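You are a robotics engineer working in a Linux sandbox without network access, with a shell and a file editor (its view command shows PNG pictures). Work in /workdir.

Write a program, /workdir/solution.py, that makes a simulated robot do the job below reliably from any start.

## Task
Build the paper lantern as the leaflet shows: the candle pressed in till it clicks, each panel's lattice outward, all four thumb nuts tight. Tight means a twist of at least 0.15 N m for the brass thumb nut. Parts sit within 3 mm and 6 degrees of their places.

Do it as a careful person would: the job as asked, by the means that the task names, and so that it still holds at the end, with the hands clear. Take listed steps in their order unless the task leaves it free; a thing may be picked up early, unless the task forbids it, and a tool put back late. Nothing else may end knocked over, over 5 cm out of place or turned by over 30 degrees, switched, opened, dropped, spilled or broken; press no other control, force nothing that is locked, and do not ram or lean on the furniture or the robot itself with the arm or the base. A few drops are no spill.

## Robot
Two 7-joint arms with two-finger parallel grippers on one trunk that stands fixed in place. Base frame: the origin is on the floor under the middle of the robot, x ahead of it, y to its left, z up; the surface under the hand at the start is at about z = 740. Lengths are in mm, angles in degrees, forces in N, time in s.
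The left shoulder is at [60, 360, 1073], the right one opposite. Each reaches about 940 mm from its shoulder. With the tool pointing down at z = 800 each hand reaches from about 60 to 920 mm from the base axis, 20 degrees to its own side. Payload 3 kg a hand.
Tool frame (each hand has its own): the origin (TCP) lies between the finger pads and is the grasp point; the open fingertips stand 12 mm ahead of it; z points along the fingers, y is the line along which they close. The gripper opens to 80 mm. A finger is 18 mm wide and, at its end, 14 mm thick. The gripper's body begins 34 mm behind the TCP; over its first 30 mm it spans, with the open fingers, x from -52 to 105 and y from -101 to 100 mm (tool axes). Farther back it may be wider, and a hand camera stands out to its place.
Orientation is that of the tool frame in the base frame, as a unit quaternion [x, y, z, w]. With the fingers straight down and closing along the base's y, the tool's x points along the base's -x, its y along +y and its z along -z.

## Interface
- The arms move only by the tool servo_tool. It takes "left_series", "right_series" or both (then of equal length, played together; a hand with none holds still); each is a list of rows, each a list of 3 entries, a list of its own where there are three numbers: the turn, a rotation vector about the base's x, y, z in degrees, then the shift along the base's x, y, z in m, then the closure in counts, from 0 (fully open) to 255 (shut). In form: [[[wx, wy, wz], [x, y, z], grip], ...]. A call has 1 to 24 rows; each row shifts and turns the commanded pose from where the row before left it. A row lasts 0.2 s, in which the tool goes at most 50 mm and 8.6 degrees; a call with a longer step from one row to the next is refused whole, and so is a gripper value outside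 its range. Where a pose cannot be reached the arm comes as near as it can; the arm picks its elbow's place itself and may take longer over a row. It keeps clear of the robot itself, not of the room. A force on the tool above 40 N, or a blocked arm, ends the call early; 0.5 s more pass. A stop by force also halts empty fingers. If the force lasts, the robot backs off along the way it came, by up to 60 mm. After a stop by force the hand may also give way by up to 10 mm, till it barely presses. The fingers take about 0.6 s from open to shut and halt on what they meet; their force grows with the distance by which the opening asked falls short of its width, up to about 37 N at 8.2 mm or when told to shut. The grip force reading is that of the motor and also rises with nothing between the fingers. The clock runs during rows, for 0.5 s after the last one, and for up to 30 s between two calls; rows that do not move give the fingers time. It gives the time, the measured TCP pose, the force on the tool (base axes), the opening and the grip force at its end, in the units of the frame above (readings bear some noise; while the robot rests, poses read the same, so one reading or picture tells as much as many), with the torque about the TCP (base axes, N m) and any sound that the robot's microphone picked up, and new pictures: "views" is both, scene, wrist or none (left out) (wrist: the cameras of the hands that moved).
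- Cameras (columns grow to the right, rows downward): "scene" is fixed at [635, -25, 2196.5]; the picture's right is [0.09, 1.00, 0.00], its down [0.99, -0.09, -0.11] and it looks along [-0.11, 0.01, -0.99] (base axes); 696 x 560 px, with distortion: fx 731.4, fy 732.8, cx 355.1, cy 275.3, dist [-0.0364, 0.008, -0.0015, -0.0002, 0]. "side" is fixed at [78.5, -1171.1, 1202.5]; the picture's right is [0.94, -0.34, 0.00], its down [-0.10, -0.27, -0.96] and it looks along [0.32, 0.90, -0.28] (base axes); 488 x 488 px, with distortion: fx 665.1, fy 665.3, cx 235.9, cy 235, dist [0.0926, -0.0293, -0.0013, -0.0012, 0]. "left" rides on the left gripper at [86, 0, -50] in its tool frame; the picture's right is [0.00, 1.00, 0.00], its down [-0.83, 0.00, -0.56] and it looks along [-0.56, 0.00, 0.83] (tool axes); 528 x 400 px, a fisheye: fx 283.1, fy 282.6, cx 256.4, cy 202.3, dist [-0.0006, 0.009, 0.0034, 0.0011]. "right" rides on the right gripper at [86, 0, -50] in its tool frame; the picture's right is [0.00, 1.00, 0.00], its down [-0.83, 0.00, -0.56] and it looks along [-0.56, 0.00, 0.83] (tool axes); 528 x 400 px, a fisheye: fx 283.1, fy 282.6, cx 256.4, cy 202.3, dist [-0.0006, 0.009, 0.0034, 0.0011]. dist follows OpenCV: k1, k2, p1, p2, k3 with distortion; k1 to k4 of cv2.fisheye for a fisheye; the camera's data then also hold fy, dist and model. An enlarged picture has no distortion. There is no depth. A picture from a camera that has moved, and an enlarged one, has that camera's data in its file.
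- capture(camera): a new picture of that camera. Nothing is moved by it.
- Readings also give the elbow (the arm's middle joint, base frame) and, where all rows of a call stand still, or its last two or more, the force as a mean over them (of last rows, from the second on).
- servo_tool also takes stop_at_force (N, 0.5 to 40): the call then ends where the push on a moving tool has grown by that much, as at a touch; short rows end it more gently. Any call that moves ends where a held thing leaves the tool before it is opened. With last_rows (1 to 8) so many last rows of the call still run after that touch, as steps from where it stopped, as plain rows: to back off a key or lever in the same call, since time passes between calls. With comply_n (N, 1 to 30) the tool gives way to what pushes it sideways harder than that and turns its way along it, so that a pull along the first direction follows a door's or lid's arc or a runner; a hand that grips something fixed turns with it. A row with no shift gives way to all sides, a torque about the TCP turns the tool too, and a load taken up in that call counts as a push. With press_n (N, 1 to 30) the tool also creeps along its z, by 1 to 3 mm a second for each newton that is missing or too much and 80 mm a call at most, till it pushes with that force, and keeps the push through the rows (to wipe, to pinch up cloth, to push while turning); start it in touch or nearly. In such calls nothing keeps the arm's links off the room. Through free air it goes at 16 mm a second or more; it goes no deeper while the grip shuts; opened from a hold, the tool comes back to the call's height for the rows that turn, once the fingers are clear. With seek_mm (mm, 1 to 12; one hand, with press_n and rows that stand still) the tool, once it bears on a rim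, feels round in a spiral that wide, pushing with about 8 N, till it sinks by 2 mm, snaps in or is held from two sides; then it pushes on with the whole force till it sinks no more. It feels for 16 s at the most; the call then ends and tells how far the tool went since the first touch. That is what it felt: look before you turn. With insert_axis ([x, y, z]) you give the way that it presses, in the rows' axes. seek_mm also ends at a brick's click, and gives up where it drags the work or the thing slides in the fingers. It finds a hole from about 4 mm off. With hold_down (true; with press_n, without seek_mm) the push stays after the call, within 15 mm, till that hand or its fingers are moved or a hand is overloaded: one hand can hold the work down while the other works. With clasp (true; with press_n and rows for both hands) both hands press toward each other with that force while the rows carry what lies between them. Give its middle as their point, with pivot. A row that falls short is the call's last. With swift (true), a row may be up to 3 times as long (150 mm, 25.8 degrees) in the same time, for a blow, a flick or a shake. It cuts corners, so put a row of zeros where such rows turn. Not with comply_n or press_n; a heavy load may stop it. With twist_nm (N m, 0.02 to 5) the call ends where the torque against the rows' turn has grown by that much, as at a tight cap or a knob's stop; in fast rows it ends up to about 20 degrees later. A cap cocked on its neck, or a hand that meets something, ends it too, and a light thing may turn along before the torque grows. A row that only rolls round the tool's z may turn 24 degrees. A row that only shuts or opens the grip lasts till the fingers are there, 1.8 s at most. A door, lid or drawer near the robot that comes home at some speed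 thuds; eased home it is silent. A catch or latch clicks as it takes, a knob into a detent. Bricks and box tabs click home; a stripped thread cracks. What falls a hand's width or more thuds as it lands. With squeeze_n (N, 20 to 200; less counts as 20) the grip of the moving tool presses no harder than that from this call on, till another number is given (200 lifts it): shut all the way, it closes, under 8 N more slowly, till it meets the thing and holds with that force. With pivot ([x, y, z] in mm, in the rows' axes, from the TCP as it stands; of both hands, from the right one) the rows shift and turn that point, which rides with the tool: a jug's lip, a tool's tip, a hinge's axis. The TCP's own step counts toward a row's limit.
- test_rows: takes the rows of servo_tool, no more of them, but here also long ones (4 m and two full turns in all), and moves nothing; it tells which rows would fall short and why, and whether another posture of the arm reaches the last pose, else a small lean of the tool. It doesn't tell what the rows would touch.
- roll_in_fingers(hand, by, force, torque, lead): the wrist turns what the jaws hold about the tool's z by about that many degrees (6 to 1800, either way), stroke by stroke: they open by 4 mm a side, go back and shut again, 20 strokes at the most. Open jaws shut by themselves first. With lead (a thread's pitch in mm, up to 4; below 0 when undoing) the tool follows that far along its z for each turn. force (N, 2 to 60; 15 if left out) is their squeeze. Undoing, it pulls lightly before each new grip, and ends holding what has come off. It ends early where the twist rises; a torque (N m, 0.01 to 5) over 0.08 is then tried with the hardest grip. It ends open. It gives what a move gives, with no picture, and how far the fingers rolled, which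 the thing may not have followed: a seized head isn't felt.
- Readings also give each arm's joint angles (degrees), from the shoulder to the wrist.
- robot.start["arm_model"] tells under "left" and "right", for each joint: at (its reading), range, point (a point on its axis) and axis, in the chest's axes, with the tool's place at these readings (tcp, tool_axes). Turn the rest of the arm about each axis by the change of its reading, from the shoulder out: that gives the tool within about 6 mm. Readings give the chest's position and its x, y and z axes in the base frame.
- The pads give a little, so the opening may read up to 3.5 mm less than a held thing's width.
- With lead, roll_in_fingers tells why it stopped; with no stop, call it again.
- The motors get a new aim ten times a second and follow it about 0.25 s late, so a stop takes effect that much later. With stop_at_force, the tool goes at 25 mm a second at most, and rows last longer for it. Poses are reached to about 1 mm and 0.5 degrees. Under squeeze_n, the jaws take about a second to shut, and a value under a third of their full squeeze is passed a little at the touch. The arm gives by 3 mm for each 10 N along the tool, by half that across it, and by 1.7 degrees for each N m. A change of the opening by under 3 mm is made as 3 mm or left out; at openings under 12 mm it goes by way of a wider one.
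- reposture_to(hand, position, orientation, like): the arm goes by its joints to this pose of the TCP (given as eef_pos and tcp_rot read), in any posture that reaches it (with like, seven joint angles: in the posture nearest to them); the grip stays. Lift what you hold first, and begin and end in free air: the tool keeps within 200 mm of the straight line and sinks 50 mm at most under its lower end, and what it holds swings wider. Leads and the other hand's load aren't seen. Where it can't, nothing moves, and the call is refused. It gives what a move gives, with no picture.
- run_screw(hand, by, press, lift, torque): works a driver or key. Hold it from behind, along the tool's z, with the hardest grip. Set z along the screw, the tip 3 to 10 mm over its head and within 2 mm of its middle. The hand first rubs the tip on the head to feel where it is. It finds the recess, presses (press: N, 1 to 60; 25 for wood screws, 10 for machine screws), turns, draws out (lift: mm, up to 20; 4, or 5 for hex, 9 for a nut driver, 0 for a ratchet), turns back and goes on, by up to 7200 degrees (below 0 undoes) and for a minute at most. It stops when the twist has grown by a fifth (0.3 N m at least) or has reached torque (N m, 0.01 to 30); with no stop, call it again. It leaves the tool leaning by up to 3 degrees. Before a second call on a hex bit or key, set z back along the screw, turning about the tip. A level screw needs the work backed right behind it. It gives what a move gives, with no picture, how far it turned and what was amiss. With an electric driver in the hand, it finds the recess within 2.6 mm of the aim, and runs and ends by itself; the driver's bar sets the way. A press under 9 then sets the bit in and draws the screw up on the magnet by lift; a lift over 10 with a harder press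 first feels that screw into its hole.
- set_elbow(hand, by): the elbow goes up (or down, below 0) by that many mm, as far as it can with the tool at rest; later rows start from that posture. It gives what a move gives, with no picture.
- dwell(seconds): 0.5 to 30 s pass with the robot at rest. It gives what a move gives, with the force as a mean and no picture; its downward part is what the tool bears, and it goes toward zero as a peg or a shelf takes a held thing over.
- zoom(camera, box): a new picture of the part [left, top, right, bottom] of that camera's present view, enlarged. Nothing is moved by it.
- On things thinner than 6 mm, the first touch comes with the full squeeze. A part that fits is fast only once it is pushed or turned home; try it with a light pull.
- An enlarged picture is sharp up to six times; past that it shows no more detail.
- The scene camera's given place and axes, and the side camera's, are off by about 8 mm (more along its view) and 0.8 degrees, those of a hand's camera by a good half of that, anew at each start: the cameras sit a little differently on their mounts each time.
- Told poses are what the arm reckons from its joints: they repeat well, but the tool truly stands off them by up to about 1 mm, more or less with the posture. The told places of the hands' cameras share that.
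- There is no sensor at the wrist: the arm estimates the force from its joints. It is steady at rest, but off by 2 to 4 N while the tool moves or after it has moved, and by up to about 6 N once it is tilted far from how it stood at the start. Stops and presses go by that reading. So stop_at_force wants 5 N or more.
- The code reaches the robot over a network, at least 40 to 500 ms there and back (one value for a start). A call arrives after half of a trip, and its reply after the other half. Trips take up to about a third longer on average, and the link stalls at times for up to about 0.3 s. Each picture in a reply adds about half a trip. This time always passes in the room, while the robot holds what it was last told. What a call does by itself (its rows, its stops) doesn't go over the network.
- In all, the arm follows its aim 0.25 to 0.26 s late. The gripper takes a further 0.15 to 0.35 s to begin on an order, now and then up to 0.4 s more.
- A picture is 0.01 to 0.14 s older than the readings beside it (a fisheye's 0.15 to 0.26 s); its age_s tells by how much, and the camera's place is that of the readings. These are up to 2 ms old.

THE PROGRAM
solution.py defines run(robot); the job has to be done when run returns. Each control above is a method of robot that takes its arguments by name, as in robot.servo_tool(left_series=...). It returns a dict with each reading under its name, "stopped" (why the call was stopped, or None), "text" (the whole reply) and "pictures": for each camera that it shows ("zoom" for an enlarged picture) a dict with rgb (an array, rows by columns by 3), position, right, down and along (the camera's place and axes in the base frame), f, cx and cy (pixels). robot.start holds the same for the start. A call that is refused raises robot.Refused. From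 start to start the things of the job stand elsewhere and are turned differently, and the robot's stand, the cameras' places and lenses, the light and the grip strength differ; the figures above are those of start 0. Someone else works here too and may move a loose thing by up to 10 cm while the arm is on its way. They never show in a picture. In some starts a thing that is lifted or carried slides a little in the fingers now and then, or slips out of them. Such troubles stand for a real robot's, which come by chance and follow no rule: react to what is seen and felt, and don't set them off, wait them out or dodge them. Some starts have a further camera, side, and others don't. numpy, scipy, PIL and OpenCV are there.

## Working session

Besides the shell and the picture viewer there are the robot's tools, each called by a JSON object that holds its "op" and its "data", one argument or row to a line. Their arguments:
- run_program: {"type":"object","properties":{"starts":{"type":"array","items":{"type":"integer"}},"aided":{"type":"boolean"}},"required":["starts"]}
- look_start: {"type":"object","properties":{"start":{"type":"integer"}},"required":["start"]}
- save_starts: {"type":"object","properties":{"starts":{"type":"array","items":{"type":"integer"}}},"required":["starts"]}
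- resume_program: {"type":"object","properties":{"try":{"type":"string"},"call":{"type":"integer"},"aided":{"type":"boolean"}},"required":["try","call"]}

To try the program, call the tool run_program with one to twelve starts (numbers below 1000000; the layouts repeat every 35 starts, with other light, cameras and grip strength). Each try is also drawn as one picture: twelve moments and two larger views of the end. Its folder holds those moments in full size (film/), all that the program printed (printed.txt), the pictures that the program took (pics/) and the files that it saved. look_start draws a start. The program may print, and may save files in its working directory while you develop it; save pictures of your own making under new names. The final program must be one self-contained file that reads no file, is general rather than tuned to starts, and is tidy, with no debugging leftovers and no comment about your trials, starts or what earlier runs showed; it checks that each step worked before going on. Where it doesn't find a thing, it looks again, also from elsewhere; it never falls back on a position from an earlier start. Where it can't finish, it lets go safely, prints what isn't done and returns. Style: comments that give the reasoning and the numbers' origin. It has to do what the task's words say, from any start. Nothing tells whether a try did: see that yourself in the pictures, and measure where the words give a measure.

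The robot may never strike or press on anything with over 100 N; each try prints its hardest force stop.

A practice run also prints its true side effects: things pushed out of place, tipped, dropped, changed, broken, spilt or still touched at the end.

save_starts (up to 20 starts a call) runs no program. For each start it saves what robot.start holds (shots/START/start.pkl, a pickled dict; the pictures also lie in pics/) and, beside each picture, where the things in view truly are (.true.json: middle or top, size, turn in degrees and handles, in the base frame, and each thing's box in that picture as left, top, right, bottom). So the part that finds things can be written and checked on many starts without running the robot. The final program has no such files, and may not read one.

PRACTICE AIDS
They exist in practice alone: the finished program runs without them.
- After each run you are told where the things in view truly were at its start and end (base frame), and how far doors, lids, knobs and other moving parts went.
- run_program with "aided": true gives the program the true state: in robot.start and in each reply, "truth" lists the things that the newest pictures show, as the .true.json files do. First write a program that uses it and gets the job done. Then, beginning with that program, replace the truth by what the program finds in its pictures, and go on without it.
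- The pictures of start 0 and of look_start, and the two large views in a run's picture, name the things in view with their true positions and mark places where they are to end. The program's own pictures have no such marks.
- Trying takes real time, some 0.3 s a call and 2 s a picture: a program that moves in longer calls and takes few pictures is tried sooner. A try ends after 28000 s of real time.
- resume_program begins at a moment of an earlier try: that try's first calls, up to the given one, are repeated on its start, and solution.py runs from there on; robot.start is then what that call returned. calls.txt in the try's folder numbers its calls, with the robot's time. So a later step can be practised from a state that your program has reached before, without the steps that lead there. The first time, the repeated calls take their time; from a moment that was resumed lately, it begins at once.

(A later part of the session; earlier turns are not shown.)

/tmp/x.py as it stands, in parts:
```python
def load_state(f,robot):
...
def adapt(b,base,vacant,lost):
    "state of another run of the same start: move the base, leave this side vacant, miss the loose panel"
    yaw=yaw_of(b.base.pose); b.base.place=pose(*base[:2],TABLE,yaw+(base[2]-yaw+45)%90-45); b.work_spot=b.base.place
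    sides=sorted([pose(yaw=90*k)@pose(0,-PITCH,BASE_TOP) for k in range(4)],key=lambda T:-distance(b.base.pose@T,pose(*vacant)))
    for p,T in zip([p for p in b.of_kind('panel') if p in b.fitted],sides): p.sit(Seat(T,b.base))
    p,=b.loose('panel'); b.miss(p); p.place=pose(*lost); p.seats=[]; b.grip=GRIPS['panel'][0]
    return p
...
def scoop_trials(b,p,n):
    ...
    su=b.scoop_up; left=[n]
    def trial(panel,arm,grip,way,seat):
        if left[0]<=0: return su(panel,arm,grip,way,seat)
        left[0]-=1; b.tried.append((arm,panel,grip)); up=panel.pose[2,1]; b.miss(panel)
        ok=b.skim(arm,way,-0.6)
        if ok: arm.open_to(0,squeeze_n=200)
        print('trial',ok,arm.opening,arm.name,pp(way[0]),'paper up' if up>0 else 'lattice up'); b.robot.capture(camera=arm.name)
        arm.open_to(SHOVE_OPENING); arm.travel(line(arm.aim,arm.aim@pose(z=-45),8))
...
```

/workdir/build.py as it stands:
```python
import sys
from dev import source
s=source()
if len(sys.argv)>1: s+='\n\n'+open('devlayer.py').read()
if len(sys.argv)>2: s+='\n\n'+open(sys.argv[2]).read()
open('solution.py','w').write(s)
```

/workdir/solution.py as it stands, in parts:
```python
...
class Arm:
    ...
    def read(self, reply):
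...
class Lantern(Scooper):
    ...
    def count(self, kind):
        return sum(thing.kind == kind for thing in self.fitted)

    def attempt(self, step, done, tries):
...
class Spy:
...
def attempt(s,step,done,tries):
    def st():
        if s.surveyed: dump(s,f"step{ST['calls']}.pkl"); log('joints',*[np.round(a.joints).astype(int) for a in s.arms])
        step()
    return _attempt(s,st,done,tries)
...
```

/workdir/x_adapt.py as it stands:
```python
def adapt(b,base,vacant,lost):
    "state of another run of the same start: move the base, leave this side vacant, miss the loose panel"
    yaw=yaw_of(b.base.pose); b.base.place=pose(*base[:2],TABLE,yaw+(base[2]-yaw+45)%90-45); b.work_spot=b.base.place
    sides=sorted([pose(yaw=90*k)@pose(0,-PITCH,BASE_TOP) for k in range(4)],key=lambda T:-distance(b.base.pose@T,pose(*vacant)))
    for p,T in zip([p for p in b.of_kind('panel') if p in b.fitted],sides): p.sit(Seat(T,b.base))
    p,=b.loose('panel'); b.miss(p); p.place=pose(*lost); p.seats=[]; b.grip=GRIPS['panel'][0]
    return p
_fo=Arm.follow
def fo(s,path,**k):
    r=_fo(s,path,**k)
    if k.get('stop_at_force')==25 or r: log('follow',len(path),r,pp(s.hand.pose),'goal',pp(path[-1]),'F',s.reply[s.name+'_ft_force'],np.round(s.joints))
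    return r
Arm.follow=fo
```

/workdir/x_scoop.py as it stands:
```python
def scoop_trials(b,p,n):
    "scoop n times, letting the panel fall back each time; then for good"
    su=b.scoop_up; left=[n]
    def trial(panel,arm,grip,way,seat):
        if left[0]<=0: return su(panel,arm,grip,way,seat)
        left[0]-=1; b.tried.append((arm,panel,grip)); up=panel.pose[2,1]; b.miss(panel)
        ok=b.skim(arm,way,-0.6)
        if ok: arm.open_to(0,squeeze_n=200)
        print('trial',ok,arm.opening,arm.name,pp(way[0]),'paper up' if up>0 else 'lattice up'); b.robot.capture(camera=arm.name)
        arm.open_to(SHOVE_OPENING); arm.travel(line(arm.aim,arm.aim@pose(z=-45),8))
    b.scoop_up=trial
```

```bash
cd /workdir && sed -i 's/def trial(panel,arm,grip,way,seat):/def trial(panel,arm,grip,way,seat,backing):/; s/return su(panel,arm,grip,way,seat)/return su(panel,arm,grip,way,seat,backing)/' x_scoop.py && cat > /tmp/r.py <<'E'
def run(robot):
    b=load_state('/workdir/runs/074_start178/step370.pkl',Spy(robot)); ST['job']=b
    p=adapt(b,(447,49,-38),(484,96),(744,29))
    try: b.attempt(b.fit_panel,lambda:b.count('panel')>=4,6)
    except Exception: print(traceback.format_exc()[-300:])
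    print(b.count('panel'),ST['calls'])
E
cat x_resume.py x_adapt.py x_scoop.py /tmp/r.py > /tmp/x.py && python3 build.py dev /tmp/x.py && python3 -c "import ast;ast.parse(open('solution.py').read())"
```

```text
(no output)
```

{"op": "resume_program", "data": {
  "try": "073_start178",
  "call": 456
}}

```text
start 178: the program ran to its end; ended at 966 s after 36 calls; force stops 0; side effects: none; picture: runs/077_start178/film.png
truly, at the start (base frame, mm): lantern base middle [717.0, -70.0, 760.0], turned -6.0 degrees; lantern post middle [677.0, -214.0, 835.0], turned -19.0 degrees; paper panel middle [643.0, 137.0, 812.0], turned -90.0 degrees; lantern post middle [657.0, -271.0, 835.0], turned -109.0 degrees; paper panel middle [687.0, 137.0, 812.0], turned -90.0 degrees; lantern post middle [714.0, -290.0, 835.0], turned 71.0 degrees; paper panel middle [723.0, 137.0, 812.0], turned -90.0 degrees; lantern post middle [734.0, -234.0, 835.0], turned 161.0 degrees; paper panel middle [767.0, 138.0, 812.0], turned -90.0 degrees; lantern top frame middle [567.0, 322.0, 747.0], turned 172.0 degrees; candle middle [738.0, -418.0, 758.0], turned 5.0 degrees; brass thumb nut middle [921.0, -242.0, 748.0], turned 136.0 degrees; brass thumb nut middle [462.0, -82.0, 748.0], turned -16.0 degrees; brass thumb nut middle [804.0, -245.0, 748.0], turned -56.0 degrees; brass thumb nut middle [581.0, -190.0, 748.0], turned 74.0 degrees; post stand middle [696.0, -252.0, 754.0], turned -109.0 degrees
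truly, at the end (base frame, mm): lantern base middle [447.0, 49.0, 760.0], turned -38.0 degrees; lantern post middle [457.0, -35.0, 837.0], turned 54.0 degrees; paper panel middle [409.0, 2.0, 834.0], turned -38.0 degrees; lantern post middle [437.0, 133.0, 837.0], turned -128.0 degrees; paper panel middle [493.0, 12.0, 834.0], turned 52.0 degrees; lantern post middle [531.0, 59.0, 837.0], turned 142.0 degrees; paper panel middle [742.0, 0.0, 742.0], turned 85.0 degrees; lantern post middle [362.0, 39.0, 837.0], turned -38.0 degrees; paper panel middle [399.0, 86.0, 834.0], turned -128.0 degrees; lantern top frame middle [567.0, 322.0, 747.0], turned 172.0 degrees; candle middle [447.0, 49.0, 800.0], turned -23.0 degrees; brass thumb nut middle [872.0, -237.0, 748.0], turned 131.0 degrees; brass thumb nut middle [321.0, -156.0, 748.0], turned -31.0 degrees; brass thumb nut middle [804.0, -245.0, 748.0], turned -56.0 degrees; brass thumb nut middle [581.0, -190.0, 748.0], turned 74.0 degrees
Setback: the panel lies where no hand gets at it
Setback: the panel lies where no hand gets at it
Setback: the panel lies where no hand gets at it
Setback: the panel lies where no hand gets at it
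Setback: the panel lies where no hand gets at it
Setback: the panel lies where no hand gets at it
'panel')>=4,6)
         ~~~~~~~~~^^^^^^^^^^^^^^^^^^^^^^^^^^^^^^^^^^^^^^^^^^
  File "solution.py", line 2949, in attempt
    return _attempt(s,st,done,tries)
  File "solution.py", line 2772, in attempt
    raise GiveUp("a step failed again and again")
<run_path>.GiveUp: a step failed again and again

3 36
```

```bash
cd /workdir && cut -c1-220 runs/077_start178/log.txt | head -90; ls runs/077_start178 runs/077_start178/pics
```

```text
   0      0 > look_for  panel(744.0 29.0 0.0|0.0 0.0 0.0)
   6    880   fit 3 base:0.91 post:0.25 post:0.91 post:0.80 post:0.71 panel:0.18 panel:0.62 panel:0.23 candle:0.58 | base(-2.1 -2.4 -0.8|0.3 0.0 0.0) 
   6    880   fit 3 post stand:0.90 | post stand(-0.2 0.3 -1.0|-0.7 0.0 0.0) 
   6    880   fit 3 panel stand:0.68 | panel stand(0.7 -2.0 -0.9|-0.3 0.0 0.0) f6_0
   6    880   hunt   panel(809.3 29.5 754.5|-88.2 11.4 89.2) (0.0 0.0 0.0|0.0 0.0 90.0)  True => 2.45
   6    880   hunt   panel(747.9 39.1 742.6|-150.4 1.3 3.8) (0.0 0.0 0.0|0.0 0.0 0.0)  True => 2.11
   6    880   hunt   panel(686.2 63.4 795.3|-125.2 70.9 -93.4) (0.0 0.0 0.0|0.0 90.0 0.0)  True => 1.84
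   6    880   > identify  panel(809.3 29.5 754.5|-88.2 11.4 89.2)
  12    895     hunt   panel(810.4 29.6 742.2|-88.0 0.0 90.0) (0.0 0.0 0.0|0.0 0.0 90.0)  False => 2.18
  12    895     fit 3 panel:0.71 | panel(-2.7 -0.2 2.7|-0.0 -0.1 0.0) 
  12    895     fit 3 panel:0.64 | panel(2.5 0.1 2.3|-0.0 0.4 -0.0) f12_1
  12    895     hunt   panel(734.1 43.1 740.0|151.6 0.0 0.0) (0.0 0.0 0.0|0.0 0.0 0.0)  False => 2.25
  12    895     fit 3 panel:0.03 | panel(-1.5 0.1 0.0|0.3 0.0 0.0) f12_2
  12    895     fit 3 panel:0.03 | panel(1.3 -0.6 -0.0|-0.0 0.0 0.0) f12_3
  12    895     hunt   panel(793.8 1.3 794.5|148.4 90.0 0.0) (0.0 0.0 0.0|0.0 90.0 0.0)  False => 1.96
  12    895     fit 3 panel:0.05 | panel(-0.1 -0.6 -2.1|-0.0 0.0 0.9) f12_4
  12    895     fit 3 panel:0.05 | panel(-0.0 -0.3 -2.4|0.0 0.0 0.8) f12_5
  12    895     hunt   panel(681.1 24.6 758.1|92.0 -14.8 90.9) (0.0 0.0 0.0|0.0 0.0 90.0)  True => 2.55
  12    895     fit 3 panel:0.91 | panel(0.6 -3.9 -2.5|0.4 0.1 -0.9) 
  12    895     fit 3 panel:0.70 | panel(-0.5 2.3 -2.5|2.3 -0.2 1.0) 
  12    895     hunt   panel(732.9 40.0 740.8|-31.5 0.5 -0.5) (0.0 0.0 0.0|0.0 0.0 0.0)  True => 2.24
  12    895     fit 3 panel:0.03 | panel(-0.2 -0.6 -3.8|0.8 -0.5 0.0) f12_6
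  12    895     fit 3 panel:0.05 | panel(7.8 10.8 5.3|0.9 -4.2 4.9) f12_7
  12    895     hunt   panel(793.1 -1.3 794.8|164.9 84.5 18.2) (0.0 0.0 0.0|0.0 90.0 0.0)  True => 1.96
  12    895     fit 3 panel:0.12 | panel(3.4 -2.4 5.7|-3.6 -5.4 -0.0) f12_8
  12    895     fit 3 panel:0.07 | panel(-8.3 2.3 2.7|-4.7 3.9 0.2) f12_9
  12    895   identify => True
  12    895 look_for => True
  12    895 joints [-72 -36  35 140  21  72 -49] [  10   43   29   61  -20   81 -120]
  12    895 > fit_panel 
  12    895   > stand_panel_up  panel(678.5 26.0 754.5|92.1 -15.2 89.9)
  12    895     > first_shove  panel(678.5 26.0 754.5|92.1 -15.2 89.9)  
  12    895     first_shove => left  (605.9 -110.6 740.0|-58.0 0.0 0.0)
  12    895     > skim  left  1.20
  15    908       steer 1 miss [ 0.03 -0.23  0.3 ] lag [-0.73 -0.76  2.1 ] q7 -57.7 -67 stretch 645
  16    911       sink_to left (740.5 96.0 775.2|92.0 0.0 180.0) 6 => 2.20
  19    923       follow 55 None (660.2 -76.6 776.0|32.4 -0.0 -179.9) goal (659.0 -77.3 778.6|32.0 0.0 180.0) F [0.3, 1.2, 2.0] [ 19.  61.  24.  72. -27.  52. -99.]
  19    923     skim => True
  21    928 > look_for  panel(605.9 -110.6 0.0|0.0 0.0 0.0)
  28    943   fit 3 base:0.90 post:0.38 post:0.77 post:0.68 post:0.70 panel:0.25 panel:0.08 panel:0.77 candle:0.12 | base(0.3 -0.2 -2.8|0.4 0.0 0.0) 
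  28    943   fit 3 post stand:0.93 | post stand(0.4 1.4 -0.1|0.6 0.0 0.0) 
  28    943   fit 3 panel stand:0.99 | panel stand(10.7 6.9 -0.5|-6.0 0.0 0.0) 
  28    943   hunt   panel(675.6 2.4 744.2|85.5 1.9 89.7) (0.0 0.0 0.0|0.0 0.0 90.0)  True => 2.80
  28    943   hunt   panel(736.1 -10.5 741.2|127.7 -0.1 -19.6) (0.0 0.0 0.0|0.0 0.0 0.0)  True => 2.49
  28    943   hunt   panel(803.6 -31.7 797.2|160.0 79.8 -27.2) (0.0 0.0 0.0|0.0 90.0 0.0)  True => 1.99
  28    943   > identify  panel(675.6 2.4 744.2|85.5 1.9 89.7)
  34    958     hunt   panel(802.5 -8.7 742.2|-95.1 0.0 90.0) (0.0 0.0 0.0|0.0 0.0 90.0)  False => 2.79
  34    958     fit 3 panel:0.98 | panel(-3.0 0.1 -2.6|0.0 0.1 0.0) 
  34    958     fit 3 panel:0.68 | panel(3.0 -0.3 -2.7|0.0 -0.1 0.0) f34_10
  34    958     hunt   panel(736.6 -13.1 740.0|30.0 0.0 0.0) (0.0 0.0 0.0|0.0 0.0 0.0)  False => 2.41
  34    958     fit 3 panel:0.04 | panel(-0.1 -0.0 0.0|1.0 0.0 0.0) f34_11
  34    958     fit 3 panel:0.02 | panel(-0.3 -0.2 0.1|0.7 0.0 0.0) f34_12
  34    958     hunt   panel(679.0 52.2 794.5|-50.8 90.0 0.0) (0.0 0.0 0.0|0.0 90.0 0.0)  False => 2.21
  34    958     fit 3 panel:0.06 | panel(-0.1 1.7 -1.6|-0.0 0.0 1.6) f34_13
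  34    958     fit 3 panel:0.06 | panel(-0.0 -2.1 0.8|-0.0 0.0 -0.9) f34_14
  34    958   identify => True
  34    958 look_for => True
  36    966 reposture right (400.0 -560.0 1120.0|180.0 0.0 180.0) => None
  36    966 joints [-70 -36  33 140  20  72 -48] [-35 -29   4 141   2  68 -32]
  36    966 > fit_panel 
  36    966   > stand_panel_up  panel(805.4 -5.9 742.2|-95.0 0.0 90.0)
  36    966     > first_shove  panel(805.4 -5.9 742.2|-95.0 0.0 90.0)  
  36    966     > first_shove  panel(805.4 -5.9 742.2|-95.0 0.0 90.0)  
  36    966     !! stand_panel_up the fallen panel can't be got at
  36    966   > draw_lantern_off  panel(805.4 -5.9 742.2|-95.0 0.0 90.0)
  36    966     !! draw_lantern_off the panel lies where no hand gets at it
  36    966 joints [-70 -36  33 140  20  72 -48] [-35 -29   4 141   2  68 -32]
  36    966 > fit_panel 
  36    966   > stand_panel_up  panel(805.4 -5.9 742.2|-95.0 0.0 90.0)
  36    966     > first_shove  panel(805.4 -5.9 742.2|-95.0 0.0 90.0)  
  36    966     > first_shove  panel(805.4 -5.9 742.2|-95.0 0.0 90.0)  
  36    966     !! stand_panel_up the fallen panel can't be got at
  36    966   > draw_lantern_off  panel(805.4 -5.9 742.2|-95.0 0.0 90.0)
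  36    966     !! draw_lantern_off the panel lies where no hand gets at it
  36    966 joints [-70 -36  33 140  20  72 -48] [-35 -29   4 141   2  68 -32]
  36    966 > fit_panel 
  36    966   > stand_panel_up  panel(805.4 -5.9 742.2|-95.0 0.0 90.0)
  36    966     > first_shove  panel(805.4 -5.9 742.2|-95.0 0.0 90.0)  
  36    966     > first_shove  panel(805.4 -5.9 742.2|-95.0 0.0 90.0)  
  36    966     !! stand_panel_up the fallen panel can't be got at
  36    966   > draw_lantern_off  panel(805.4 -5.9 742.2|-95.0 0.0 90.0)
  36    966     !! draw_lantern_off the panel lies where no hand gets at it
  36    966 joints [-70 -36  33 140  20  72 -48] [-35 -29   4 141   2  68 -32]
  36    966 > fit_panel 
  36    966   > stand_panel_up  panel(805.4 -5.9 742.2|-95.0 0.0 90.0)
  36    966     > first_shove  panel(805.4 -5.9 742.2|-95.0 0.0 90.0)  
  36    966     > first_shove  panel(805.4 -5.9 742.2|-95.0 0.0 90.0)  
  36    966     !! stand_panel_up the fallen panel can't be got at
  36    966   > draw_lantern_off  panel(805.4 -5.9 742.2|-95.0 0.0 90.0)
  36    966     !! draw_lantern_off the panel lies where no hand gets at it
runs/077_start178:
calls.txt
f12_1.jpg
f12_2.jpg
f12_3.jpg
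f12_4.jpg
f12_5.jpg
f12_6.jpg
f12_7.jpg
f12_8.jpg
f12_9.jpg
f34_10.jpg
f34_11.jpg
f34_12.jpg
f34_13.jpg
f34_14.jpg
f6_0.jpg
film
film.png
log.txt
pics
printed.txt
solution.py
state0.pkl
state21.pkl
step12.pkl
step36.pkl

runs/077_start178/pics:
504_zoom.json
504_zoom.png
506_left.json
506_left.png
509_left.json
509_left.png
511_left.json
511_left.png
513_zoom.json
513_zoom.png
515_zoom.json
515_zoom.png
517_zoom.json
517_zoom.png
530_right.json
530_right.png
532_right.json
532_right.png
534_right.json
534_right.png
536_zoom.json
536_zoom.png
538_zoom.json
538_zoom.png
540_zoom.json
540_zoom.png
```

View /workdir/runs/077_start178/film.png

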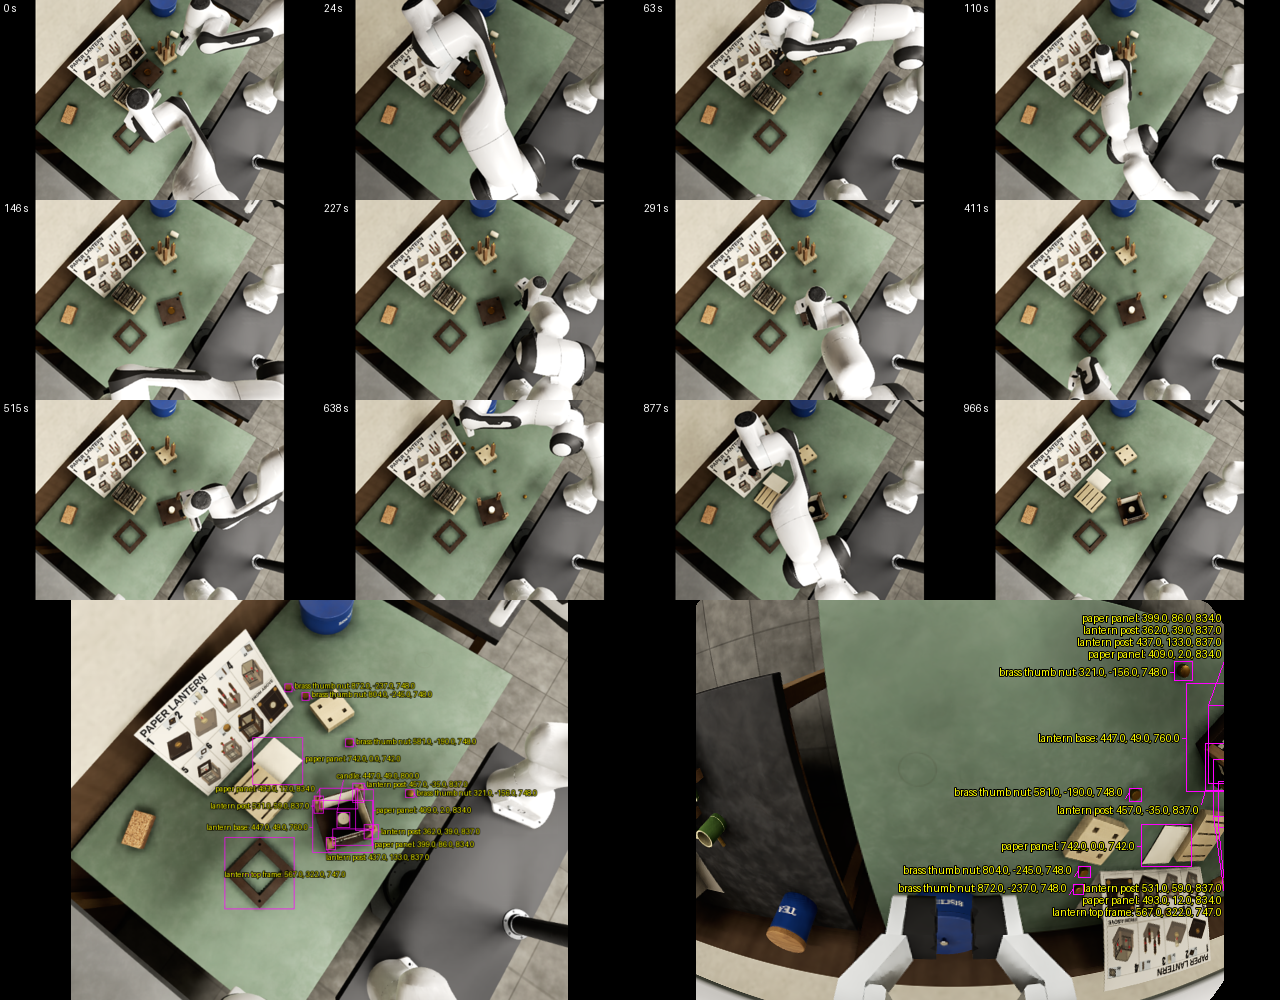

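```bash
cd /workdir; grep -l -i "drag\|slide\|press" e*.py; head -c 2500 e20.py
```

```text
e10.py
e11.py
e12.py
e21.py
explib.py
def tr(robot,cam,name,n=None):
    L=truth(robot,cam,name); L=[t for t in L if n is None or np.linalg.norm(np.subtract(t['centre'][:2],n[:2]))<150]
    print('  truth',[{k:v for k,v in t.items() if k in('centre','yaw','tilt','size','foot_top_z')} for t in L]); return L
def run(robot):
    b=load_state('/workdir/runs/035_start22/step299.pkl',Spy(robot)); a=b.arms[1]
    P=b.loose("panel")
    arm,th,seat=b.take(P,GRIPS["panel"],lambda a,t:[Seat(pose(660,50,746,-60))]); p=th
    goal=raised(seat.pose,50)@pose(roll=4)@inverse(th.place)
    b.go(a,goal); a.open_to(40); b.miss(p); b.rise(a,100)
    c=ST['calls']; print(c); dump(b,'lost.pkl')
    print(b.look_for(p,[]),pp(p.pose),p.middle(),ST['calls'])
    dump(b,'flat.pkl')
```

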